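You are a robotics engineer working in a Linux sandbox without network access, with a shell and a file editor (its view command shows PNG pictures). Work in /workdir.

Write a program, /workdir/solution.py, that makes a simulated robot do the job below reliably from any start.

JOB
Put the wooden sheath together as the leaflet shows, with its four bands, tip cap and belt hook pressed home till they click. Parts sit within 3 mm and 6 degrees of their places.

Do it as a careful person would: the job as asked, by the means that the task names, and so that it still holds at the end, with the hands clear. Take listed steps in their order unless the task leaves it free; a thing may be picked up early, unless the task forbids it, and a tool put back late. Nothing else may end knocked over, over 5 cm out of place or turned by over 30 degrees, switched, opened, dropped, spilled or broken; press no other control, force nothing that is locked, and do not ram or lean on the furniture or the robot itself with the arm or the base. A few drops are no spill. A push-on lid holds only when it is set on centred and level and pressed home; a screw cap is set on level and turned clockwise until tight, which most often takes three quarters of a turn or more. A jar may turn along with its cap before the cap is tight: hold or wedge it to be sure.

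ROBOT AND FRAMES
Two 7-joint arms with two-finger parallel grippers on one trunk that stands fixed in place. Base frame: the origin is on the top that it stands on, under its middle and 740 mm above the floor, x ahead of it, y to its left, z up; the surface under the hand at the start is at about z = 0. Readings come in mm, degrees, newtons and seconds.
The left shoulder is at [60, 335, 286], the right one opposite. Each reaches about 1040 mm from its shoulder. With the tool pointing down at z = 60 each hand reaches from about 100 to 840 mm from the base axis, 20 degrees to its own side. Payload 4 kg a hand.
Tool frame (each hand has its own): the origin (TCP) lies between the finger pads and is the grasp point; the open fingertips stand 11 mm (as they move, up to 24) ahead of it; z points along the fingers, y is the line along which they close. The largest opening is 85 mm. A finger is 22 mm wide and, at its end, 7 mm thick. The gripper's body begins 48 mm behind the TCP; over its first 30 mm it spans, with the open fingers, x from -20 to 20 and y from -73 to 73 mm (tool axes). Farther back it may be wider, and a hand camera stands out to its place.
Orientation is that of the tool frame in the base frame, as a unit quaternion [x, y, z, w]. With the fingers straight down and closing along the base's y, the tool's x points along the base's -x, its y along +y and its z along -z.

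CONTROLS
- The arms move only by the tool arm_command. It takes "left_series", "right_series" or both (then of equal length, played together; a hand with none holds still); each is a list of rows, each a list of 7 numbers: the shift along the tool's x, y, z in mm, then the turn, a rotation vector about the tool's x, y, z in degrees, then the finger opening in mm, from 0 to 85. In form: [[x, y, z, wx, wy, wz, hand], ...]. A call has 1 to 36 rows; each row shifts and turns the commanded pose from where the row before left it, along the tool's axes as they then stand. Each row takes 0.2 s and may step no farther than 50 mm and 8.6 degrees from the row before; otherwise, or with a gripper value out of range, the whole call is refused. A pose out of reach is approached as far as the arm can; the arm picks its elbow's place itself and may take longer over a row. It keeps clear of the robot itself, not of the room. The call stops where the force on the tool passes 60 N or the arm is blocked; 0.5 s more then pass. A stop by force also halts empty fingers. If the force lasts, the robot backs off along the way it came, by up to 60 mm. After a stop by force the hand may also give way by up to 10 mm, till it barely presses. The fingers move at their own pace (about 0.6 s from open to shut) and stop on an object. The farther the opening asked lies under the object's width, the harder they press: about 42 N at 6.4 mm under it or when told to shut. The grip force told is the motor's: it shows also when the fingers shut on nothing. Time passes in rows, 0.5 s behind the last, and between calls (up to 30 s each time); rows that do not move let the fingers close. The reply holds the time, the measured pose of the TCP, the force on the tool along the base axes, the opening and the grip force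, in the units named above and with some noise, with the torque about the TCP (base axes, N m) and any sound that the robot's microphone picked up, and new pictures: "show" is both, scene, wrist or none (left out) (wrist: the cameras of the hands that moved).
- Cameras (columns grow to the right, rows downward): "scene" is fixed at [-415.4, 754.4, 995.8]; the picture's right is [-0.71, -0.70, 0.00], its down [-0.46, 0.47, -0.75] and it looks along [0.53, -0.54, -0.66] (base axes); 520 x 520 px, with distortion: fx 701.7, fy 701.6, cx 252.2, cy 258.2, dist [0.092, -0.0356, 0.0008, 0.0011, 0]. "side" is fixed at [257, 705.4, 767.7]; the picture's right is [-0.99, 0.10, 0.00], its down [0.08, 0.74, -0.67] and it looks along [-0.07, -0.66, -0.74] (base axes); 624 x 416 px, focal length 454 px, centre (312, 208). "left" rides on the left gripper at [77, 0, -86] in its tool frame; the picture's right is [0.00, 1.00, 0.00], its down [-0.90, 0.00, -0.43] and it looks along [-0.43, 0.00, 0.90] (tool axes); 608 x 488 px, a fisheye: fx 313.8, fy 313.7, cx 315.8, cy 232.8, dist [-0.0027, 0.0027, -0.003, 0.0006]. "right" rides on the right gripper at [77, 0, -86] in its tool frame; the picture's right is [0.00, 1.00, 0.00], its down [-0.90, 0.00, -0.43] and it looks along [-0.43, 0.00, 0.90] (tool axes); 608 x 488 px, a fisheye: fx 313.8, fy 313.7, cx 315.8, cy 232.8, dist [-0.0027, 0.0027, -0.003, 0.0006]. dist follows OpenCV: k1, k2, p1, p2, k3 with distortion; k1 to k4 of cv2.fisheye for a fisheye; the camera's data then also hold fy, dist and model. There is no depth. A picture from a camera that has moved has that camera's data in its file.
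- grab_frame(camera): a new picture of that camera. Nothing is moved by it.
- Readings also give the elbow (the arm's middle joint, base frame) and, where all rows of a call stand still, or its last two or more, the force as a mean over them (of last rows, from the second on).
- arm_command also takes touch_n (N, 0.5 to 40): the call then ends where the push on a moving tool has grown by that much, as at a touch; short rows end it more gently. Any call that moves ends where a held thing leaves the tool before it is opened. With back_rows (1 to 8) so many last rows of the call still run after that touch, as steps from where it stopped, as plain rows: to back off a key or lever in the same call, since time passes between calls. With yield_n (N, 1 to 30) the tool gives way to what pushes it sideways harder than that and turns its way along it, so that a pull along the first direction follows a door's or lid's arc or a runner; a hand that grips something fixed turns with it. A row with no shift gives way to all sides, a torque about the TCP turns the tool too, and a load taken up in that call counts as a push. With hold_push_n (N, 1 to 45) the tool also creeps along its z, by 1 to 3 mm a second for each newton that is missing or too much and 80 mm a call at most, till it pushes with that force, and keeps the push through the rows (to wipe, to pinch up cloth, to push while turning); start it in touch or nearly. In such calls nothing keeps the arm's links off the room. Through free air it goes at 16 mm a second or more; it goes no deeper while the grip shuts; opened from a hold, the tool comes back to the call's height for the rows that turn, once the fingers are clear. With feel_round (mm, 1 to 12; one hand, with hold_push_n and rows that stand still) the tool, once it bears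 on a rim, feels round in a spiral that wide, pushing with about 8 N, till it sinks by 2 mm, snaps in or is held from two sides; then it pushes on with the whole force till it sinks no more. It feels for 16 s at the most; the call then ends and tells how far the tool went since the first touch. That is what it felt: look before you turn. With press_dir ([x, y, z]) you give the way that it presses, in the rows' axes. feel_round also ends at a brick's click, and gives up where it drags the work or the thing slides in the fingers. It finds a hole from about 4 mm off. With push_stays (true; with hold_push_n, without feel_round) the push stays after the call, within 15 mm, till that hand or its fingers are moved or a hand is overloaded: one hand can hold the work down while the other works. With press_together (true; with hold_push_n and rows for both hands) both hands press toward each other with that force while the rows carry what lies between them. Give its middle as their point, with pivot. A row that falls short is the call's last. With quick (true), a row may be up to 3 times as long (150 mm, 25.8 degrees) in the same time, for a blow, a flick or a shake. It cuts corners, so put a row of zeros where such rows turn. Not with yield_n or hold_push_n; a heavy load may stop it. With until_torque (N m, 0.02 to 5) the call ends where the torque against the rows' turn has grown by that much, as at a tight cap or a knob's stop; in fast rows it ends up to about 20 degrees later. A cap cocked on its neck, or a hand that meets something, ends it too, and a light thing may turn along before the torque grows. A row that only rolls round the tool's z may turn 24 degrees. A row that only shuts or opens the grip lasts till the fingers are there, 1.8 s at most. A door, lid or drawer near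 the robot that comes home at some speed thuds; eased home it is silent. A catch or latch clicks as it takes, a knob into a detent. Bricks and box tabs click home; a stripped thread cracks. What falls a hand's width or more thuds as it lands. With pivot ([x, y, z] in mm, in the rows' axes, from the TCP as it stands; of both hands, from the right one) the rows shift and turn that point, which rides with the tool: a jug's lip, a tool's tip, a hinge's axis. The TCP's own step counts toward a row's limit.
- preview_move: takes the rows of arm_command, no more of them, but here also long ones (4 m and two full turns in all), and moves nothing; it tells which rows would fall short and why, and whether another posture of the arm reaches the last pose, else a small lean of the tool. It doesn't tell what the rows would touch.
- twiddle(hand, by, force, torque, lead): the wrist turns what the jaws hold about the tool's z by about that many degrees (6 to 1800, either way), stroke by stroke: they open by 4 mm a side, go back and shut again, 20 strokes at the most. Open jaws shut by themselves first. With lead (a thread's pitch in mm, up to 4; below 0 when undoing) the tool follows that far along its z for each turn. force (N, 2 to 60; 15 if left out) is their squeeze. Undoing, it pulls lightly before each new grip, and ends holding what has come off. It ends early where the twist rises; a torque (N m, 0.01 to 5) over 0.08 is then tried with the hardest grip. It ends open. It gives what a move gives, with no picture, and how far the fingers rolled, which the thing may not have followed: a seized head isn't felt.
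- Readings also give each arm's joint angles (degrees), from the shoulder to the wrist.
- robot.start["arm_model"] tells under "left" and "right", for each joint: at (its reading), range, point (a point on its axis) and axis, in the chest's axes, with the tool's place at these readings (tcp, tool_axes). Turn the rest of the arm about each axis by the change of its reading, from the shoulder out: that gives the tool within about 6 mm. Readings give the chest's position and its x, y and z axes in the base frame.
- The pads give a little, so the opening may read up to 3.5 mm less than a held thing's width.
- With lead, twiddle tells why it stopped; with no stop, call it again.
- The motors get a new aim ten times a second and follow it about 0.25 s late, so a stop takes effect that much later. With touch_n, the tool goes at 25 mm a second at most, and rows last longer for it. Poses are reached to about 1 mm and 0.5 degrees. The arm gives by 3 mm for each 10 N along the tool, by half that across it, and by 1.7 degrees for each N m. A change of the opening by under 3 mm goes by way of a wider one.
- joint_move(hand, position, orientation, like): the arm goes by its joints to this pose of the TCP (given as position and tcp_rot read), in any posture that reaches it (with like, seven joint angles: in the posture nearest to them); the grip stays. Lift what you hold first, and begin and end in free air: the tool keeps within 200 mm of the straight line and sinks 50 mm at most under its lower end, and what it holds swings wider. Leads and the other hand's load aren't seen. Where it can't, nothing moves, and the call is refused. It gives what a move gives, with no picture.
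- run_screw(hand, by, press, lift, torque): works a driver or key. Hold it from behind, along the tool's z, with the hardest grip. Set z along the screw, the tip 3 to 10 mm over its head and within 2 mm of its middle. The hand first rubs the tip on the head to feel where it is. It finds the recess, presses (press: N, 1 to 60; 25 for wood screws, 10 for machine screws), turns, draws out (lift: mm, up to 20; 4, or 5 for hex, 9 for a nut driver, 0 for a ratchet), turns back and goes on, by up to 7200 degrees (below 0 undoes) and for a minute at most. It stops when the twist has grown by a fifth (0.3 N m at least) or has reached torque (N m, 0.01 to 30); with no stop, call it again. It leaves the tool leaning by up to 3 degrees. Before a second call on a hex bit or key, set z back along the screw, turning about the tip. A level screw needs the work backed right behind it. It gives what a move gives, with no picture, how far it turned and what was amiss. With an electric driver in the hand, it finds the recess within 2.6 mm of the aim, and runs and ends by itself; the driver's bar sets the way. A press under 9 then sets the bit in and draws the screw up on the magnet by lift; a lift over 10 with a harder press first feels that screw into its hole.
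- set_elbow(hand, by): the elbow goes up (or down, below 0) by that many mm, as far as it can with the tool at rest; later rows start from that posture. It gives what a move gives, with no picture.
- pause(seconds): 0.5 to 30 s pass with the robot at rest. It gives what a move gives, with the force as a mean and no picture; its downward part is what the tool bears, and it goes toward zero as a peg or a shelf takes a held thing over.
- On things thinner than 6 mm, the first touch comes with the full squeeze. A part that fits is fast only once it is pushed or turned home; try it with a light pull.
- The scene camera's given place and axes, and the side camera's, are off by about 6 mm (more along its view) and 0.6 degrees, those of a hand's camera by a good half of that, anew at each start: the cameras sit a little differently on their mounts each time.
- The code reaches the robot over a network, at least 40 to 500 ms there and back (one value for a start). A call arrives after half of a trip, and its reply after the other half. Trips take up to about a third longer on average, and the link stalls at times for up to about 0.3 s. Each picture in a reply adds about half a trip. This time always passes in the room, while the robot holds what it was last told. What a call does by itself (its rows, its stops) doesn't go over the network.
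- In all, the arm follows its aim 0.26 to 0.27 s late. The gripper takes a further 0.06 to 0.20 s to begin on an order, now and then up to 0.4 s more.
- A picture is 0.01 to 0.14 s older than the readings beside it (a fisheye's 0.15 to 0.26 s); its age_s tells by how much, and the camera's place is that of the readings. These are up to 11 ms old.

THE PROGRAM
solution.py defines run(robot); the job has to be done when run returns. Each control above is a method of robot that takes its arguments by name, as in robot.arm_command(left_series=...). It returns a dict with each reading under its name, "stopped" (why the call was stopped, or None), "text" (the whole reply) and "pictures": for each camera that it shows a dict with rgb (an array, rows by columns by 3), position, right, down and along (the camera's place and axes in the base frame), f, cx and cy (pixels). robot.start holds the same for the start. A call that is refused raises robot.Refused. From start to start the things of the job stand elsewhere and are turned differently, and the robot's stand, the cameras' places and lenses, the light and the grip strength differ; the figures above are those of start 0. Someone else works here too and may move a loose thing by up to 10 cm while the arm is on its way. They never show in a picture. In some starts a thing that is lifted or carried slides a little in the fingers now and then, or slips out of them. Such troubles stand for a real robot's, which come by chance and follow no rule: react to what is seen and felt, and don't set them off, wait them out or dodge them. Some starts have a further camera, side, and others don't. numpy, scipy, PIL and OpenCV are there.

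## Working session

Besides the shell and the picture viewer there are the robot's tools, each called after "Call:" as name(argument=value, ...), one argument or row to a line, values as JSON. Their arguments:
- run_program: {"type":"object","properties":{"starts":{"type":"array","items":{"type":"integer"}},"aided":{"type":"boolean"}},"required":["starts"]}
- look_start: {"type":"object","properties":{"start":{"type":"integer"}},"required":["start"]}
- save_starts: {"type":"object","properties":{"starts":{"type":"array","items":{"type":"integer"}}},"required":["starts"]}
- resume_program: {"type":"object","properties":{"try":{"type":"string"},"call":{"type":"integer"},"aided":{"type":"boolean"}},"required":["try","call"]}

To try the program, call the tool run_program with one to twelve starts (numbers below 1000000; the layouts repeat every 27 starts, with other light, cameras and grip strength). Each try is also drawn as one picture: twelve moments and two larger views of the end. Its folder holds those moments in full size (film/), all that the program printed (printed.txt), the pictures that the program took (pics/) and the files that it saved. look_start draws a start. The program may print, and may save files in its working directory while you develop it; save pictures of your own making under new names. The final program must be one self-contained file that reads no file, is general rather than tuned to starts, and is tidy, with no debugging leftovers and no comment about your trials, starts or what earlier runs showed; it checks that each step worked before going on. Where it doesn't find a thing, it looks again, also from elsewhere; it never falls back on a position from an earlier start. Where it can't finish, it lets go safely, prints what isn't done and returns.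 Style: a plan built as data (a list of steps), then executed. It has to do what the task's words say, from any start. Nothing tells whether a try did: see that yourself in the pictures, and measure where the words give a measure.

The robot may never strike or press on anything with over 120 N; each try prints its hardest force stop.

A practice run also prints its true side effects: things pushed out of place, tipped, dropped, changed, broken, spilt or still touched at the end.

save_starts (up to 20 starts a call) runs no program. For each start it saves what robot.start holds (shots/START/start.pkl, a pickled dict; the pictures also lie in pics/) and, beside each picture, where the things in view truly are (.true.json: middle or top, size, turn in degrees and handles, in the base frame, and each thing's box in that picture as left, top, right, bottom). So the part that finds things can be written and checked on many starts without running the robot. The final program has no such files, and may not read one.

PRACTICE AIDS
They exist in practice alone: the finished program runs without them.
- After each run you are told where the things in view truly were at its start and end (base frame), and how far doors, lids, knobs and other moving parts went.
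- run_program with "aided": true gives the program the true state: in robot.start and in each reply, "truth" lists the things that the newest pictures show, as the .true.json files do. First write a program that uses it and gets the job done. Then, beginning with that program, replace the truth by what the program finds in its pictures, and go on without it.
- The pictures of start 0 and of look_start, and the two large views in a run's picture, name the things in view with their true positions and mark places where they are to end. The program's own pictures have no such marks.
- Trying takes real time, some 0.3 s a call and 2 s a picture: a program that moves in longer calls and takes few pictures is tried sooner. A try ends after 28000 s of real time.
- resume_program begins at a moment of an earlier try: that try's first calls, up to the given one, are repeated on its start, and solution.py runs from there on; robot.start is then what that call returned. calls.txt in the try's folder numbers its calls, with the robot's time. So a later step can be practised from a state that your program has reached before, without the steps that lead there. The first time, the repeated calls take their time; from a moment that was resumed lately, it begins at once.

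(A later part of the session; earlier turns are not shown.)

```bash
cd /workdir && wc -l src/*.py dev/trace.py && cat build.sh && cat src/00_head.py src/10_geometry.py src/20_shapes.py
```

```text
    19 src/00_head.py
   111 src/10_geometry.py
   168 src/20_shapes.py
   193 src/30_views.py
   174 src/40_finding.py
   306 src/50_arms.py
    62 src/55_holds.py
   104 src/60_bench.py
   181 src/65_survey.py
   166 src/70_handling.py
   119 src/75_joining.py
   200 src/80_banding.py
   111 src/90_plan.py
   115 dev/trace.py
  2029 total
#!/bin/bash
# usage: build.sh [dev tail ...]
cd /workdir
python - "$@" <<'P'
import glob,sys
text='\n\n\n'.join(open(f).read().strip('\n') for f in sorted(glob.glob('src/*.py')))+'\n'
open('dev/lib.py','w').write(text)
open('solution.py','w').write(text+''.join('\n\n'+open(f).read() for f in sys.argv[1:]))
P
python -c "import solution" 
"""Put the banded sheath together: pegs, front, four bands, tip cap and belt hook.

Lengths are in mm, angles in degrees, forces in N; a pose is a 4 x 4 matrix in the base frame.
The file goes from the bottom up: geometry, the parts' shapes, seeing, the arms, the skills, the plan.
"""
import functools
import itertools
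import re
from dataclasses import dataclass, field

import cv2
import numpy as np
from scipy.optimize import least_squares, linear_sum_assignment
from scipy.spatial import ConvexHull, cKDTree
from scipy.spatial.transform import Rotation


class Trouble(Exception):
    """Something did not go as planned; the step is tried again from a new look."""
# ---------------------------------------------------------------- geometry

UP = np.array([0.0, 0.0, 1.0])
FINGERS_DOWN = np.diag([-1.0, 1.0, -1.0, 1.0])
WRIST_TO_TCP = 309.5
inverse = np.linalg.inv


def norm(v):
    return np.linalg.norm(v, axis=-1)


def unit(v):
    return v / np.maximum(norm(v), 1e-9)[..., None]


def dot(a, b):
    return (a * b).sum(-1)


def wrap(angle):
    return (angle + 180) % 360 - 180


def shift(x=0.0, y=0.0, z=0.0):
    pose = np.eye(4)
    pose[:3, 3] = x, y, z
    return pose


def turn(x=0.0, y=0.0, z=0.0):
    """The turn about the origin that has this rotation vector."""
    pose = np.eye(4)
    pose[:3, :3] = Rotation.from_rotvec([x, y, z], degrees=True).as_matrix()
    return pose


def from_six(six):
    return shift(*six[:3]) @ turn(*six[3:])


def to_six(pose):
    return np.r_[pose[:3, 3], Rotation.from_matrix(pose[:3, :3]).as_rotvec(degrees=True)]


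def placed(pose, points):
    """Points in the frame of a pose, or of each of a stack of poses, as seen from outside."""
    moved = np.asarray(points, float) @ np.swapaxes(pose[..., :3, :3], -1, -2)
    return moved + (pose[:3, 3] if pose.ndim == 2 else pose[..., None, :3, 3])


def heading(pose):
    return np.degrees(np.arctan2(pose[..., 1, 0], pose[..., 0, 0]))


def pointing(yaw, lean):
    """A tool pointing down. At yaw 0 its camera is on the -x side; a lean above 0 puts the camera underneath."""
    return turn(z=yaw) @ turn(y=-lean) @ FINGERS_DOWN


def wrist_of(tools):
    return tools[..., :3, 3] - WRIST_TO_TCP * tools[..., :3, 2]


def to_stance(tool):
    """A tool pose as numbers that blend well: the wrist's x and y, the TCP's z, then yaw, pitch and roll."""
    angles = Rotation.from_matrix((tool @ FINGERS_DOWN)[:3, :3]).as_euler("ZYX", degrees=True)
    return np.r_[wrist_of(tool)[:2], tool[2, 3], angles]


def from_stances(stances):
    tools = np.tile(np.eye(4), (len(stances), 1, 1))
    tools[:, :3, :3] = Rotation.from_euler("ZYX", stances[:, 3:], degrees=True).as_matrix() @ FINGERS_DOWN[:3, :3]
    tools[:, :3, 3] = stances[:, :3] + WRIST_TO_TCP * tools[:, :3, 2] * (1, 1, 0)
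    return tools


def blend(stances, step, swing):
    """Tool poses along the legs between stances, about step mm and at most swing degrees apart."""
    out = []
    for a, b in zip(stances, stances[1:]):
        length = 12 * norm(np.diff(from_stances(np.linspace(a, b, 13))[:, :3, 3], axis=0)).max()
        count = int(np.ceil(max(length / step, np.abs(b[3:] - a[3:]).sum() / swing, 1e-3)))
        out.append(np.linspace(a, b, count + 1)[1:])
    return from_stances(np.vstack(out))


def corners(low, high):
    return np.array(list(itertools.product(*zip(low, high))), float)


def box_skin(low, high, gap):
    """Points on the faces of a box, at most gap apart."""
    axes = [np.linspace(a, b, int(np.ceil((b - a) / gap)) + 1) for a, b in zip(low, high)]
    grid = np.stack(np.meshgrid(*axes), -1).reshape(-1, 3)
    return grid[(np.isclose(grid, low) | np.isclose(grid, high)).any(1)]


def thinned(points, gap):
    """The lowest point in each cell of a grid."""
    points = points[np.argsort(points[:, 2])]
    return points[np.unique((points / gap).round(), axis=0, return_index=True)[1]]


def circle(radius, count=12):
    angles = np.linspace(0, 2 * np.pi, count, endpoint=False)
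    return radius * np.stack([np.cos(angles), np.sin(angles)], 1)


def prism(outline, bottom, top):
    return np.array([(x, y, z) for x, y in outline for z in (bottom, top)], float)
# ---------------------------------------------------------------- the shapes of the things

class Shape:
    """A body made of convex pieces, with points along their edges.

    Pits are the rims of its holes, rests the ways it can lie, twins the turns that leave it looking the same.
    If it has a face, that is what shows clear edges.
    """

    def __init__(self, name, colour, pieces, gap=2.0, pits=(), rests=(np.eye(4),), twins=(np.eye(4),), face=None):
        self.name, self.colour, self.pieces, self.pits, self.twins = name, colour, pieces, pits, twins
        self.points, self.face = np.vstack(pieces), face or self
        self.middle = (self.points.min(0) + self.points.max(0)) / 2
        self.rests = [shift(z=-placed(rest, self.points - self.middle)[:, 2].min()) @ rest @ shift(*-self.middle) for rest in rests]
        self.planes, self.rims, edges, walked = [], [], [], 0.0
        for hull in map(ConvexHull, pieces):
            rows = []
            for face, k in itertools.product(range(len(hull.simplices)), range(3)):
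                normals = hull.equations[[face, hull.neighbors[face, k]], :3]
                if face < hull.neighbors[face, k] and normals[0] @ normals[1] < 0.9999:
                    a, b = hull.points[np.delete(hull.simplices[face], k)]
                    rows += [(a + at * unit(b - a), unit(b - a), *normals) for at in np.arange(-walked % gap, norm(b - a), gap)]
                    walked += norm(b - a)
            self.planes.append(np.unique(hull.equations.round(6), axis=0))
            self.rims.append(np.vstack([hull.points] + [row[0] for row in rows[::3]]))
            edges += rows
        self.edges, self.skin = np.array(edges), thinned(np.vstack(self.rims), 4 * gap)

    def crossed(self, eye, ends, far=np.inf):
        """Which lines of sight pass through the body before they have gone far times the way to their ends."""
        hit = np.zeros(len(ends), bool)
        for planes in self.planes:
            rate = (ends - eye) @ planes[:, :3].T + 1e-12
            cut = -(planes[:, :3] @ eye + planes[:, 3]) / rate
            hit |= np.where(rate < 0, cut, 0).max(1) < np.where(rate > 0, cut, far).min(1, initial=far)
        return hit

    def outline(self, eye):
        """Points of the outline seen from a place, and at each the way from the body's colour to the other one."""
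        points, ways, one, two = self.edges.transpose(1, 0, 2)
        out = unit(np.cross(ways, points - eye))
        out *= np.sign(dot(out, one + two))[:, None]
        keep = dot(one, points - eye) * dot(two, points - eye) < 0
        keep[keep] = ~self.crossed(eye, points[keep] + 0.3 * out[keep])
        points, out = [points[keep]], [out[keep]]
        for rim in self.pits:
            across = unit(np.cross(np.roll(rim, -1, 0) - np.roll(rim, 1, 0), rim - eye))
            points.append(rim)
            out.append(across * np.sign(dot(across, rim.mean(0) - rim))[:, None])
        return np.vstack(points), np.vstack(out)


class Thing:
    """A shape that lies somewhere or rides on a carrier, which is a hand or another thing."""

    def __init__(self, shape, pose=None):
        self.shape, self.carrier = shape, None
        self.seat = pose            # its pose in the carrier's frame
        self.lost = pose is None
        self.home = False           # whether it has been pressed home

    @property
    def pose(self):
        return self.carrier.pose @ self.seat if self.carrier else self.seat

    @pose.setter
    def pose(self, pose):
        self.seat, self.lost = inverse(self.carrier.pose) @ pose if self.carrier else pose, False

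    @property
    def middle(self):
        return placed(self.pose, self.shape.middle)

    def ride(self, carrier):
        pose, self.carrier = self.pose, carrier
        self.pose = pose

    def lose(self):
        """From now on only its last known place is kept, as a hint for the search."""
        self.ride(None)
        self.lost, self.home = True, False

    def moves_with(self, other):
        return other in (self, self.carrier) or (isinstance(self.carrier, Thing) and self.carrier.moves_with(other))

    def solids(self):
        return [placed(self.pose, piece) for piece in self.shape.pieces]


def round_pit(x, y, z, radius):
    return np.c_[circle(radius, 16), np.zeros(16)] + (x, y, z)


def square_pit(x, y, z, half_x, half_y):
    steps = np.linspace(-0.75, 0.75, 6)
    rim = [(t, -1) for t in steps] + [(1, t) for t in steps] + [(-t, 1) for t in steps] + [(-1, -t) for t in steps]
    return np.c_[np.multiply(rim, (half_x, half_y)), np.zeros(len(rim))] + (x, y, z)


def rounded(half_width, half_height, radius):
    """The four corner arcs of a rectangle."""
    angles = np.radians(np.add.outer([0, 90, 180, 270], [0, 30, 60, 90]))
    centres = np.array([(1, 1), (-1, 1), (-1, -1), (1, -1)]) * (half_width - radius, half_height - radius)
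    return centres[:, None] + radius * np.stack([np.cos(angles), np.sin(angles)], -1)


def along_x(outline, *xs):
    return np.array([(x, y, z) for y, z in np.reshape(outline, (-1, 2)) for x in xs], float)


def band_pieces(width, height, radius=4.6, wall=0.7, length=14.7):
    outer, inner = rounded(width / 2, height / 2, radius), rounded(width / 2 - wall, height / 2 - wall, radius - wall)
    bends = [np.vstack([outer[k], inner[k, [0, -1]]]) for k in range(4)]
    walls = [np.array([outer[k - 1, -1], inner[k - 1, -1], outer[k, 0], inner[k, 0]]) for k in range(4)]
    return [along_x(outline, -length / 2, length / 2) for outline in bends + walls]


# The sheath's frame: origin in the middle of the mouth's lower edge, x toward the tip, z up.
# Its sections, each by two ends: x, half width, the front's height, and how far along x the rounding goes.
SECTIONS = np.array([[(0, 29.2, 17.6, 0.8), (70, 28.5, 18.4, 0)], [(70, 27.1, 17.3, 0), (135, 26.2, 16.6, 0)],
                     [(135, 24.8, 15.4, 0), (200, 23.7, 14.6, 0)], [(200, 22.2, 13.6, 0), (260, 21, 12.9, 0)],
                     [(260, 19.6, 11.9, 0), (315, 17.4, 11.1, 0)], [(315, 16.3, 10.1, 0), (335, 13.3, 8.4, -0.55)]])
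# The spur's two pieces, by corners: x, y and the way that the rounding goes.
SPUR = [[(0, 20, 0.8, 0), (-7, 41.2, 0.65, -0.2), (-4, 43.7, 0.25, -0.6), (12, 34.2, 0, -1), (12, 20, 0, 0)],
        [(12, 20, 0, 0), (12, 34.2, 0, -1), (29, 28.7, 0, -1), (29, 20, 0, 0)]]
BACK_HEIGHT, SEEN_HEIGHT = 11.0, 10.0       # of the back's inner face: where it is touched, and where it is seen
HOLES = [(35, 20.5), (35, -20.5), (232, 14.8), (232, -14.8)]
SLOT_X, SLOT_Z = 35.2, 18.0


def wood_pieces(bottom, top, radius=0.0):
    """The sheath's outline as convex pieces with rounded upper edges; top(h) is the height where the front's is h."""
    outlines = [[(x, side * w, dx, -side, h) for x, w, h, dx in ends for side in (1, -1)] for ends in SECTIONS]
    pieces = []
    for outline in outlines + [[(*corner, 17.6) for corner in piece] for piece in SPUR]:
        pieces.append(np.array([point for x, y, dx, dy, h in outline for point in [(x, y, bottom)] + [
            (x + a * radius * dx, y + a * radius * dy, top(h) - b * radius) for a, b in ((0, 1), (0.29, 0.29), (1, 0))]]))
    return pieces


def half_width(x):
    return np.interp(x, *SECTIONS.reshape(-1, 4).T[:2])


BACK = Shape("back", "wood", wood_pieces(0, lambda h: BACK_HEIGHT), face=Shape(
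    "inner face", "wood", wood_pieces(SEEN_HEIGHT - 0.1, lambda h: SEEN_HEIGHT), pits=[round_pit(*hole, SEEN_HEIGHT, 3.4) for hole in HOLES]))
FRONT = Shape("front", "wood", wood_pieces(0, lambda h: h, 5), pits=[square_pit(SLOT_X, 0, SLOT_Z, 11.2, 5.5)])
SHEATH = Shape("sheath", "wood", wood_pieces(0, lambda h: h + BACK_HEIGHT, 5), pits=[square_pit(SLOT_X, 0, SLOT_Z + BACK_HEIGHT, 11.2, 5.5)])

HALF_TURNS = [np.eye(4), turn(x=180), turn(y=180), turn(z=180)]
PEG = Shape("peg", "dark", [np.vstack([prism(circle(2.85), -6.6, 6.6), prism(circle(1.7), -7.8, 7.8)])], 0.8,
            rests=[np.eye(4), turn(y=90)], twins=[flip @ turn(z=yaw) for flip in HALF_TURNS[:2] for yaw in range(0, 360, 15)])
BANDS = [Shape(f"band {k + 1}", "brass", band_pieces(*size), 1.5, rests=[np.eye(4), turn(y=90), turn(x=90)], twins=HALF_TURNS)
         for k, size in enumerate([(56.3, 31), (51.7, 29.2), (46.6, 27.6), (41.4, 25.4)])]
CAP_SECTIONS = [(0, 16.6, 11.9), (2.5, 17.4, 11.8), (20, 17.3, 11.2), (27, 15.1, 10.4), (32, 10.3, 8.7), (34.3, 4.7, 4.4)]
CAP = Shape("tip cap", "brass", [np.vstack([along_x(rounded(w, h, min(4.4, 0.8 * h)), x) for x, w, h in CAP_SECTIONS])], 1.2,
            rests=[np.eye(4), turn(y=-90), turn(x=90)], twins=HALF_TURNS[:2])
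# The hook from the side, with half its width: tenon, body and overhang. Its origin is where the tenon meets the body.
HOOK_PARTS = [([(-10.9, 0), (-10.9, -7.6), (-10, -8.6), (10, -8.6), (10.9, -7.6), (10.9, 0)], 4.5),
              ([(-16.5, 0), (16.1, 0), (13.5, 8.7), (9.6, 17.4), (-11.5, 16.2), (-16.8, 11.3)], 8.8),
              ([(13.5, 8.7), (29.7, 9.2), (33, 10.8), (30.1, 13.7), (9.6, 17.4)], 8.8)]
HOOK = Shape("belt hook", "dark", [prism(side, -half, half)[:, [0, 2, 1]] for side, half in HOOK_PARTS], 1.2,
             rests=[np.eye(4), turn(x=90), turn(x=-90), turn(x=180)])

PLATE = Shape("plate", "wood", [corners((-73, -44, 0), (73, 44, 16))] + [prism(circle(7, 6) + (12, y), 16, 22) for y in (-35, 35)], 4,
              pits=[round_pit(x, y, 16, 3.7) for x in (-53, -13) for y in (-20, 20)] + [square_pit(42, 0, 16, 5.5, 11.7)])
LEAFLET = Shape("leaflet", "paper", [along_x([(-96, 0), (-94, 0), (45, 265)], -210, 210)], 8)
LEAFLET_SOLIDS = [corners((-220, -104 + 7.05 * i, 0), (220, 106, 13.25 * (i + 1))) for i in range(20)]
```

```bash
cd /workdir && cat src/50_arms.py src/55_holds.py src/60_bench.py
```

```text
# ---------------------------------------------------------------- the arms and the room they have

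UPPER_ARM, FOREARM, LINK_RADIUS = 421.0, 314.0, 55.0
SPAN = 256.0, 718.0         # how near to the shoulder and how far from it the wrist can be
TWIST_LIMIT = 152.0         # of the two rolling wrist joints together
WIDE_OPEN = 85.0


def tips_ahead(opening):
    """How far the fingertips stand ahead of the TCP."""
    return np.sqrt(3600 - (opening / 2 - 5) ** 2) - 35.9


def grip_pose(point, yaw, lean, width, across=0.0):
    """The tool pose that brings the fingertips' edge, at across mm along the tool's x, to a point."""
    return shift(*point) @ pointing(yaw, lean) @ shift(-across, 0, -tips_ahead(width))


def finger_boxes(opening):
    tip, half = tips_ahead(opening), opening / 2
    one = [((-11, half, tip - 38), (11, half + 7, tip)),
           ((-11, half, tip - 44), (11, half + 13, tip - 6)),
           ((-15, half - 2, tip - 55), (15, half + 31, tip - 40))]
    return one + [((a[0], -b[1], a[2]), (b[0], -a[1], b[2])) for a, b in one]


def body_boxes(opening):
    half = 62 + 11 * opening / WIDE_OPEN
    return [((-20, -half, -95), (20, half, -48)), ((-56, -20, -122), (-30, 20, -84)),
            ((37, -14, -130), (98, 14, -84)), ((30, -47, -170), (81, 47, -142)),
            ((-37, -37, -240), (37, 37, -100)), ((-48, -48, -355), (48, 48, -240))]


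@functools.lru_cache(None)
def hand_skin(opening, closing_to):
    """Points on the fingers, all the way as they close, and points on the rest of the hand."""
    sweep = np.linspace(opening, closing_to, int(np.ceil(abs(opening - closing_to) / 24)) + 1)
    fingers = np.vstack([box_skin(*box, 7.5) for width in sweep for box in finger_boxes(width)])
    fingers = fingers[np.argsort(-fingers[:, 2])]
    fingers = fingers[np.unique((fingers / 3).round(), axis=0, return_index=True)[1]]
    body = np.vstack([box_skin(*box, 20 if box[0][2] > -150 else 40) for box in body_boxes(opening)])
    return fingers, body


def shoulder_of(side):
    return np.array([60.0, 335.0 * side, 286.0])


def elbow_of(side, tools, swivel):
    """Where the elbow is when it is swung outward by swivel degrees from its highest place."""
    line = wrist_of(tools) - shoulder_of(side)
    span, way = norm(line)[..., None], unit(line)
    level = unit(np.cross(UP, way))
    out = np.cross(way, level) * np.cos(np.radians(swivel)) + side * level * np.sin(np.radians(swivel))
    along = (UPPER_ARM ** 2 - FOREARM ** 2 + span ** 2) / (2 * span)
    return shoulder_of(side) + way * along + out * np.sqrt(np.maximum(UPPER_ARM ** 2 - along ** 2, 0))


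def posture(side, tools):
    """The wrist's distance from the shoulder, its bend and its twist."""
    wrist, ahead = wrist_of(tools), tools[..., :3, 2]
    forearm = unit(wrist - elbow_of(side, tools, 0))
    level = unit(np.cross(UP, wrist - shoulder_of(side)))
    carried = level - (dot(level, ahead) / (1 + dot(forearm, ahead)))[..., None] * (forearm + ahead)
    twist = np.arctan2(dot(carried, tools[..., :3, 0]), -dot(carried, tools[..., :3, 1]))
    bend = np.arccos(np.clip(dot(forearm, ahead), -1, 1))
    return norm(wrist - shoulder_of(side)), np.degrees(bend), np.degrees(twist)


def upper_arm_rise(side, tools):
    """The upper arm's angle above the level; near 90 the shoulder's joints line up and the elbow swings about."""
    line, upper = wrist_of(tools) - shoulder_of(side), elbow_of(side, tools, 0) - shoulder_of(side)
    return np.degrees(np.arctan2(upper[..., 2], dot(upper[..., :2], unit(line[..., :2]))))


def strain(side, tools):
    """Near 0 where the arm is at ease, growing toward its limits."""
    span, bend, twist = posture(side, tools)
    return (np.maximum(0, SPAN[0] + 40 - span) / 40 + np.maximum(0, span - SPAN[1] + 40) / 40
            + np.maximum(0, 20 - bend) / 20 + (twist / TWIST_LIMIT) ** 4)


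def own_stand():
    """The post in the robot's middle and the two arms' columns."""
    post = [prism(circle(50), 0, 50), corners((-110, -30, 0), (70, 30, 110)), prism(circle(22) - (3, 0), 0, 220), prism(circle(30) - (45, 0), 0, 900)]
    return post + [prism(circle(52) + (60, 335 * side), 0, 360) for side in (1, -1)]


class Room:
    """The heights of all that stands on the table, and the wall behind it."""

    CORNER, SIZE, MARGINS = np.array([-250.0, -750.0]), 1500, (1.5, 8.0)

    def __init__(self, solids, wall):
        self.wall_normal, self.wall_distance = wall
        self.heights = np.zeros((2, self.SIZE, self.SIZE), np.float32)
        for solid in sorted(solids + own_stand(), key=lambda s: s[:, 2].max()):
            for heights, margin in zip(self.heights, self.MARGINS):
                grown = (solid[:, None, :2] + circle(margin, 8)).reshape(-1, 2) - self.CORNER
                outline = cv2.convexHull((grown[:, ::-1] * 8).round().astype(np.int32))
                cv2.fillConvexPoly(heights, outline, float(solid[:, 2].max()), shift=3)

    def gap(self, points, wide=True):
        """How far each set of points stays above everything."""
        cells = np.clip(points[..., :2] - self.CORNER + 0.5, 0, self.SIZE - 1).astype(np.int32)
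        return (points[..., 2] - self.heights[int(wide)][cells[..., 0], cells[..., 1]]).min(-1)

    def wall_gap(self, points):
        return self.wall_distance - points @ self.wall_normal

    def in_reach(self, side, tools):
        span, bend, twist = posture(side, tools)
        return ((span > SPAN[0]) & (span < SPAN[1]) & (bend < 108) & (np.abs(twist) < TWIST_LIMIT)
                & (upper_arm_rise(side, tools) < 78) & (self.wall_gap(elbow_of(side, tools, 22)) > LINK_RADIUS))

    def hand_gaps(self, tools, opening, closing_to):
        """The fingers' height above things with the narrow and the wide margin, and the body's."""
        fingers, body = (placed(tools, skin) for skin in hand_skin(round(opening), round(closing_to)))
        free = np.minimum(self.wall_gap(body).min(-1), self.wall_gap(fingers).min(-1)) > 15
        return self.gap(fingers, wide=False), self.gap(fingers), np.where(free, self.gap(body), -1.0)


def link_line(a, b, count=8):
    return a[..., None, :] + (b - a)[..., None, :] * np.linspace(0, 1, count)[:, None]


class Arm:
    """Another arm as an obstacle."""

    def __init__(self, side, tool, opening, elbow=None):
        elbow = elbow_of(side, tool, 15) if elbow is None else elbow
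        self.hand = cKDTree(placed(tool, np.vstack(hand_skin(round(opening), round(opening)))))
        self.links = cKDTree(np.vstack([link_line(shoulder_of(side), elbow, 16), link_line(elbow, wrist_of(tool), 12)]))

    def gap(self, side, tools, opening):
        """How near an arm with these tool poses comes to this one."""
        def nearest(tree, points):
            return np.minimum(tree.query(points, distance_upper_bound=200)[0].min(-1), 200)

        fingers, body = hand_skin(round(opening), round(opening))
        skin = placed(tools, np.vstack([fingers[::6], body[::2]]))
        elbows, thick = elbow_of(side, tools, 15), LINK_RADIUS + 10
        links = np.concatenate([link_line(shoulder_of(side), elbows), link_line(elbows, wrist_of(tools))], -2)
        return np.min([nearest(self.hand, skin), nearest(self.links, skin) - thick,
                       nearest(self.hand, links) - thick, nearest(self.links, links) - 2 * thick], 0)


def sketch_ways(side, start, goal):
    """Ways from one tool pose to another, as stances: up, across and down. The lowest and straightest come first."""
    first, last = to_stance(start), to_stance(goal)
    short = wrap(last[3] - first[3])
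    chance = np.random.default_rng(0)
    detours = [None, (400, 60 * side, 0.5), (420, 260 * side, 0.5), (540, 0, 0.5), (330, -100 * side, 0.5)]
    detours += [(chance.uniform(200, 600), side * chance.uniform(-200, 450), chance.uniform()) for _ in range(25)]
    for detour in detours:
        for level, swing in itertools.product((0, 75, 110, 160, 230, 310, 380), (short, short - 360 * np.sign(short))):
            end = np.r_[last[:3], first[3] + swing, last[4:]]
            across = [np.r_[s[:2], max(s[2], level), s[3:]] for s in (first, end)]
            if detour:
                part_way = across[0] + (across[1] - across[0]) * detour[2]
                across.insert(1, np.r_[detour[:2], part_way[2:4], 0, 0])
            if level == 0 or level > min(first[2], last[2]):
                yield [first, *across, end]


def free_ways(room, other, side, start, goal, opening, load=None, headroom=18.0):
    """Those of the ways on which the arm stays in its range and clear of everything."""
    at_start, at_goal = other.gap(side, np.array([start, goal]), opening)
    arm_gap = min(at_start - 4, max(at_goal - 4, 4), 25)
    for way in sketch_ways(side, start, goal):
        whole = np.vstack([[start], blend(way, 25, 8)])
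        span, bend, twist = posture(side, whole)
        elbow_gap, rise = room.wall_gap(elbow_of(side, whole, 22)), upper_arm_rise(side, whole)
        limits = [(np.abs(twist), TWIST_LIMIT + 8), (-span, 4 - SPAN[0]), (span, SPAN[1] + 4), (bend, 112),
                  (-elbow_gap, -LINK_RADIUS), (rise, 83)]
        if np.abs(np.diff(twist)).max() > 90 or any(value.max() > max(limit, value[0] + 3) for value, limit in limits):
            continue
        high = blend([way[1], *way[1:-1]], 14, 5)
        _, fingers, body = room.hand_gaps(high, opening, opening)
        if fingers.min() < headroom or body.min() < headroom / 2:
            continue
        if load is not None and room.gap(placed(high, load)).min() < headroom / 2:
            continue
        if other.gap(side, whole, opening).min() > arm_gap:
            yield way


# ---------------------------------------------------------------- driving the robot

class Hand:
    """One hand: its readings, its moves and its pictures."""

    def __init__(self, rig, name, side):
        self.rig, self.name, self.side = rig, name, side
        self.opening = WIDE_OPEN
        self.mount = inverse(self.tool) @ View(rig.reply["pictures"][name]).pose      # the camera in the tool's frame
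        self.load = None                        # the thing in the fingers
        self.grasp, self.gripped = None, 0.0    # how they took it, and how wide it was then

    def reading(self, what):
        return np.array(self.rig.reply[f"{self.name}_{what}"], float)

    @property
    def tool(self):
        pose = shift(*self.reading("position"))
        pose[:3, :3] = Rotation.from_quat(self.reading("tcp_rot")).as_matrix()
        return pose

    pose = tool

    @property
    def width(self):
        return float(self.reading("gripper_width"))

    @property
    def other(self):
        return next(hand for hand in self.rig.hands if hand is not self)

    def has_load(self):
        return self.load is not None and self.width > self.gripped - 2.5

    def as_obstacle(self):
        return Arm(self.side, self.tool, self.width, self.reading("elbow"))

    def rows(self, tools):
        steps = inverse(np.vstack([[self.tool], tools[:-1]])) @ tools
        return [[*map(float, to_six(step)), float(self.opening)] for step in steps]

    def line_to(self, goal, step=25.0):
        first, last = to_stance(self.tool), to_stance(goal)
        last[3] = first[3] + wrap(last[3] - first[3])
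        return blend([first, last], step, 6)

    def move(self, goal, step=25.0, **how):
        """Go straight to a tool pose; tells whether the move was stopped."""
        return self.rig.play({self: self.line_to(goal, step)}, **how)

    def rise(self, by, step=25.0, **how):
        return self.move(shift(z=by) @ self.tool, step, **how)

    def settle(self, goal, within=0.4, step=25.0):
        """Go to a tool pose and take out what is left of the error; the arm's joints stick a little, so it may take some goes."""
        aim = goal
        for attempt in range(8):
            if self.move(aim, step, still=1):
                raise Trouble(f"the {self.name} hand was stopped")
            error = to_six(inverse(self.tool) @ goal)
            if norm(error[:3] * (1, 1, 0.6)) < within + 0.07 * attempt and norm(error[3:]) < 0.6:
                return
            aim = self.tool @ from_six(0.7 * error)
        if norm(error[:3]) > 2.5:
            raise Trouble(f"the {self.name} hand fell short of its aim")

    def grip(self, opening):
        self.opening = opening
        self.rig.play({self: self.tool[None]}, still=3)

    def can_follow(self, way):
        tools = blend(way, 60, 20)
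        tools = tools[np.unique(np.linspace(0, len(tools) - 1, 36).round().astype(int))]
        return "fall short" not in self.rig.robot.preview_move(**{f"{self.name}_series": self.rows(tools)})["text"]

    def follow(self, way, room):
        """Drive along a way, in legs between which the elbow is kept up and off the wall; tells if it arrived."""
        tools = blend(way, 28 if self.load else 45, 8)
        leg = 6 if room.wall_gap(shoulder_of(self.side)) < 250 else 14
        for i in range(0, len(tools), leg):
            if self.rig.play({self: tools[i:i + leg]}, still=int(i + leg >= len(tools))):
                raise Trouble(f"the {self.name} arm was stopped on its way")
            self.tuck_elbow(room)
            if norm(self.tool[:3, 3] - tools[i:i + leg][-1, :3, 3]) > 8:
                return False
        return True

    def tuck_elbow(self, room):
        elbow = self.reading("elbow")
        below = elbow_of(self.side, self.tool, 0)[2] - elbow[2]
        if below > (10 if room.wall_gap(elbow) < LINK_RADIUS + 70 else 40):
            self.rig.take(self.rig.robot.set_elbow(hand=self.name, by=float(below)))

    def picture(self):
        return View(self.rig.robot.grab_frame(camera=self.name)["pictures"][self.name], self)


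class Rig:
    """The robot: both hands, its newest readings and what it has heard."""

    def __init__(self, robot):
        self.robot, self.reply, self.heard = robot, robot.start, []
        self.hands = Hand(self, "left", 1), Hand(self, "right", -1)

    def take(self, reply):
        self.reply = reply
        for line in re.findall(r"heard:(.*)", reply["text"]):
            self.heard += re.findall(r"[a-z]+", line)
        return reply["stopped"]

    def play(self, ways, still=0, **how):
        """Move hands through tool poses, together; tells why they were stopped, if they were."""
        series = {f"{hand.name}_series": hand.rows(tools) + [[0.0] * 6 + [float(hand.opening)]] * still
                  for hand, tools in ways.items()}
        for i in range(0, max(map(len, series.values())), 36):
            stopped = self.take(self.robot.arm_command(**{k: rows[i:i + 36] for k, rows in series.items()}, **how))
            if stopped:
                return stopped
        return None
# ---------------------------------------------------------------- ways to hold each part

@dataclass(eq=False)
class Hold:
    """Where the tool is in a part's frame, how wide the part is there, and how much less good this is than the best."""
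    pose: np.ndarray
    width: float
    cost: float = 0.0


def low_corner(x, z, yaw, lean, width):
    """The tool pose whose fingertips have their lower corner at this x and z."""
    return grip_pose((x, 0, z), yaw, lean, width, 11 * np.sign(lean))


def centred(x, z, yaw, lean, width):
    """The tool pose whose fingertips have their middle at this x, and their lower corner at this z."""
    return grip_pose((x, 0, z + 11 * abs(np.sin(np.radians(lean)))), yaw, lean, width)


def upright_holds(places, bottom, width):
    """Holds across y from above, for some places along x; width tells how wide the part is at each."""
    return [Hold(centred(x + np.cos(np.radians(yaw)) * lean / 10, bottom, yaw, lean, width(x)), width(x), abs(lean) / 30 + abs(x - places[0]) / 60)
            for x in places for yaw in (0, 180) for lean in (0, -15, 15, -30, 30)]


def tumbling_holds(frame, half_x, half_z, width):
    """Holds across a box's y, slanted so that it can be taken lying on one side and put down on the next."""
    holds = []
    for quarter, yaw in itertools.product(range(4), (0, 180)):
        long, high = (half_z, half_x) if quarter % 2 else (half_x, half_z)
        inward = (long - 1.5 - 22 * np.cos(np.radians(32))) * np.cos(np.radians(yaw))
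        holds.append(Hold(frame @ turn(y=90 * quarter) @ low_corner(inward, 1.5 - high, yaw, 32, width), width, 1.5))
    return holds


def brass_holds(middle, length, width, height):
    """The first hold is the one for threading: the hand leans toward the sheath's tip, with its camera underneath."""
    frame = shift(middle)
    return ([Hold(frame @ centred(min(3, 15 - middle), 2.2 - height / 2, 180, WORK_LEAN, width), width)]
            + upright_holds([middle], 3 - height / 2, lambda x: width)
            + tumbling_holds(frame, length / 2, height / 2, width)[:4]
            + tumbling_holds(frame @ turn(x=90), length / 2, width / 2, height)[:4])


def wood_width(x):
    return 2 * half_width(x)


WORK_LEAN = 25.0
HOLDS = {
    PEG: [Hold(grip_pose((0, 0, 1.5), 0, 0, 6, 6.5), 6)]
         + [Hold(low_corner(-np.sign(lean) * inward, 0.6, 0, lean, 6), 6, abs(lean) / 25 + 0.5 * (lean < 0))
            for size, inward in ((15, 4.0), (30, 2.5)) for lean in (size, -size)]
         + [Hold(turn(y=-90) @ low_corner(4.6, -2.4, 0, -60, 6), 6, 1.0), Hold(turn(y=-90) @ centred(5, -2.3, 0, 0, 6), 6, 0.5)],
    BACK: upright_holds([150, 118], 1.5, wood_width),
    FRONT: upright_holds([150, 118, 180], 3.0, wood_width),
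    SHEATH: upright_holds([115, 166], 1.5, wood_width),
    CAP: brass_holds(17.5, 35, 36, 25),
    HOOK: upright_holds([0], 2.0, lambda x: 18) + tumbling_holds(shift(8.2, 0, 4.4) @ turn(z=90), 8.8, 13, 49.6),
    **{band: brass_holds(0, 15, *size) for band, size in zip(BANDS, [(58, 32), (53, 30), (48, 28), (43, 26.5)])},
}
# ---------------------------------------------------------------- the bench: what is where, and getting there

CAMERA_AT = np.array([77.0, 0.0, -86.0])                # in the tool's frame
GAZE = np.array([-np.sin(0.27), 0.0, np.cos(0.27)])     # the middle of what the fingers leave free
YAWS = np.arange(-180, 180, 15.0)
HOVER = 45.0                                            # how far over a grasp the hand waits and looks


class Bench:
    """The robot at its table, and what it knows of the things there."""

    def __init__(self, robot):
        self.rig = Rig(robot)
        self.hands = self.rig.hands
        self.active = self.hands[0]
        self.body, self.front, self.hook = Thing(BACK), Thing(FRONT), Thing(HOOK)
        self.pegs = [Thing(PEG) for _ in HOLES]
        self.brass = [Thing(shape) for shape in (*BANDS, CAP)]
        self.leaflet, self.plate = Thing(LEAFLET), Thing(PLATE)
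        self.things = [self.body, self.front, self.hook, *self.pegs, *self.brass, self.plate]
        self.wall, self.parks, self.parked_arms = None, {}, {}
        self.setbacks = []          # hands and tool poses that led to trouble
        self.surveyed = self.stand_chosen = self.inspected = False

    def known(self, without=None):
        """The things whose place is known, less one thing or hand and all that moves with it."""
        gone = [without or self] + [thing for thing in self.things if thing.lost]
        return [thing for thing in self.things if not any(map(thing.moves_with, gone))]

    def room(self, without=None):
        solids = [solid for thing in self.known(without) for solid in thing.solids()]
        return Room(solids + [placed(self.leaflet.pose, solid) for solid in LEAFLET_SOLIDS], self.wall)

    def note_leaflet(self, pose):
        """The leaflet stands before the wall, which runs along the table; the hands wait clear of both."""
        self.leaflet.pose = pose
        normal = turn(z=90 * round(heading(pose) / 90))[:3, 1]
        self.wall = normal, max((placed(pose, LEAFLET_SOLIDS[0]) @ normal).max(), 410.0)
        room = self.room()
        for hand in self.hands:
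            wrists = [(490, 420, 0), (450, 540, 0), (470, 150, -60), (460, 110, -60), (440, 60, -60)]
            tools = np.array([shift(x, y * hand.side, 655) @ pointing(180, lean) @ shift(z=WRIST_TO_TCP) for x, y, lean in wrists])
            free = room.in_reach(hand.side, tools) & (room.hand_gaps(tools, WIDE_OPEN, WIDE_OPEN)[2] > 0)
            self.parks[hand] = tools[free.argmax()]
            self.parked_arms[hand] = Arm(hand.side, self.parks[hand], WIDE_OPEN)

    def travel(self, hand, goal):
        """Bring a hand to a tool pose through free air; tells whether there was a way."""
        room, opening = self.room(hand), hand.width if hand.load else max(hand.width, hand.opening)
        load = [placed(inverse(hand.tool) @ thing.pose, thing.shape.skin) for thing in self.known() if thing.moves_with(hand)]
        ways = free_ways(room, hand.other.as_obstacle(), hand.side, hand.tool, goal, opening, np.vstack(load) if load else None)
        for way in itertools.islice(ways, 0, 18, 3):
            if hand.can_follow(way):
                return hand.follow(way, room)
        return False

    def park(self, hand):
        if norm(hand.tool[:3, 3] - self.parks[hand][:3, 3]) < 20 or self.travel(hand, self.parks[hand]):
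            return
        if not (self.travel(hand.other, self.parks[hand.other]) and self.travel(hand, self.parks[hand])):
            raise Trouble(f"the {hand.name} hand found no way to its waiting place")

    def go(self, hand, goal):
        """Travel with the other hand out of the way, unless it is at work too."""
        if not hand.other.load:
            self.park(hand.other)
        self.active = hand
        return self.travel(hand, goal)

    def hover(self, hand, tool):
        """Bring a hand over a tool pose; where there is no way, that pose is avoided from then on."""
        if not self.go(hand, shift(z=HOVER) @ tool):
            self.setbacks.append((hand, tool))
            raise Trouble(f"the {hand.name} hand found no free way")

    def other_arm(self, hand):
        return hand.other.as_obstacle() if hand.other.load else self.parked_arms[hand.other]

    def look(self, target, distance, lean=-15.0, yaw=None, hands=None, headroom=40.0):
        """Take a picture of a point from about this distance, lean and yaw; None if no hand gets there."""
        room, options = self.room(), []
        stances = np.array(list(itertools.product(YAWS, (-45, -30, -15, 0, 15, 30))), float)
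        tools = np.array([shift(*target) @ pointing(*stance) for stance in stances]) @ shift(*-(CAMERA_AT + distance * GAZE))
        sight = link_line(placed(tools, CAMERA_AT[None])[:, 0], target + (0, 0, 45), 20)
        for hand in hands or [hand for hand in self.hands if not hand.load]:
            cost = np.abs(stances[:, 1] - lean) / 15 + strain(hand.side, tools) + 1.2 * (hand is not self.active)
            if yaw is None:
                cost += np.abs(wrap(stances[:, 0] - to_stance(hand.tool)[3])) / 150
            else:
                cost += np.abs(wrap(2 * (stances[:, 0] - yaw[0])) / 2 if yaw[1] else wrap(stances[:, 0] - yaw[0])) / 20
            good = np.flatnonzero(room.in_reach(hand.side, tools) & (room.gap(sight) > 0))
            options += [(cost[i], hand.side, i) for i in good]
        failures = 0
        for _, side, i in sorted(options):
            hand = self.hands[side < 0]
            _, fingers, body = room.hand_gaps(tools[i], WIDE_OPEN, WIDE_OPEN)
            if min(fingers, body) < 20 or tools[i, 2, 3] < headroom + 20 or self.other_arm(hand).gap(side, tools[i], WIDE_OPEN) < 35:
                continue
            if self.go(hand, tools[i]):
                return hand.picture()
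            failures += 1
            if failures > 4:
                break
        return None
```

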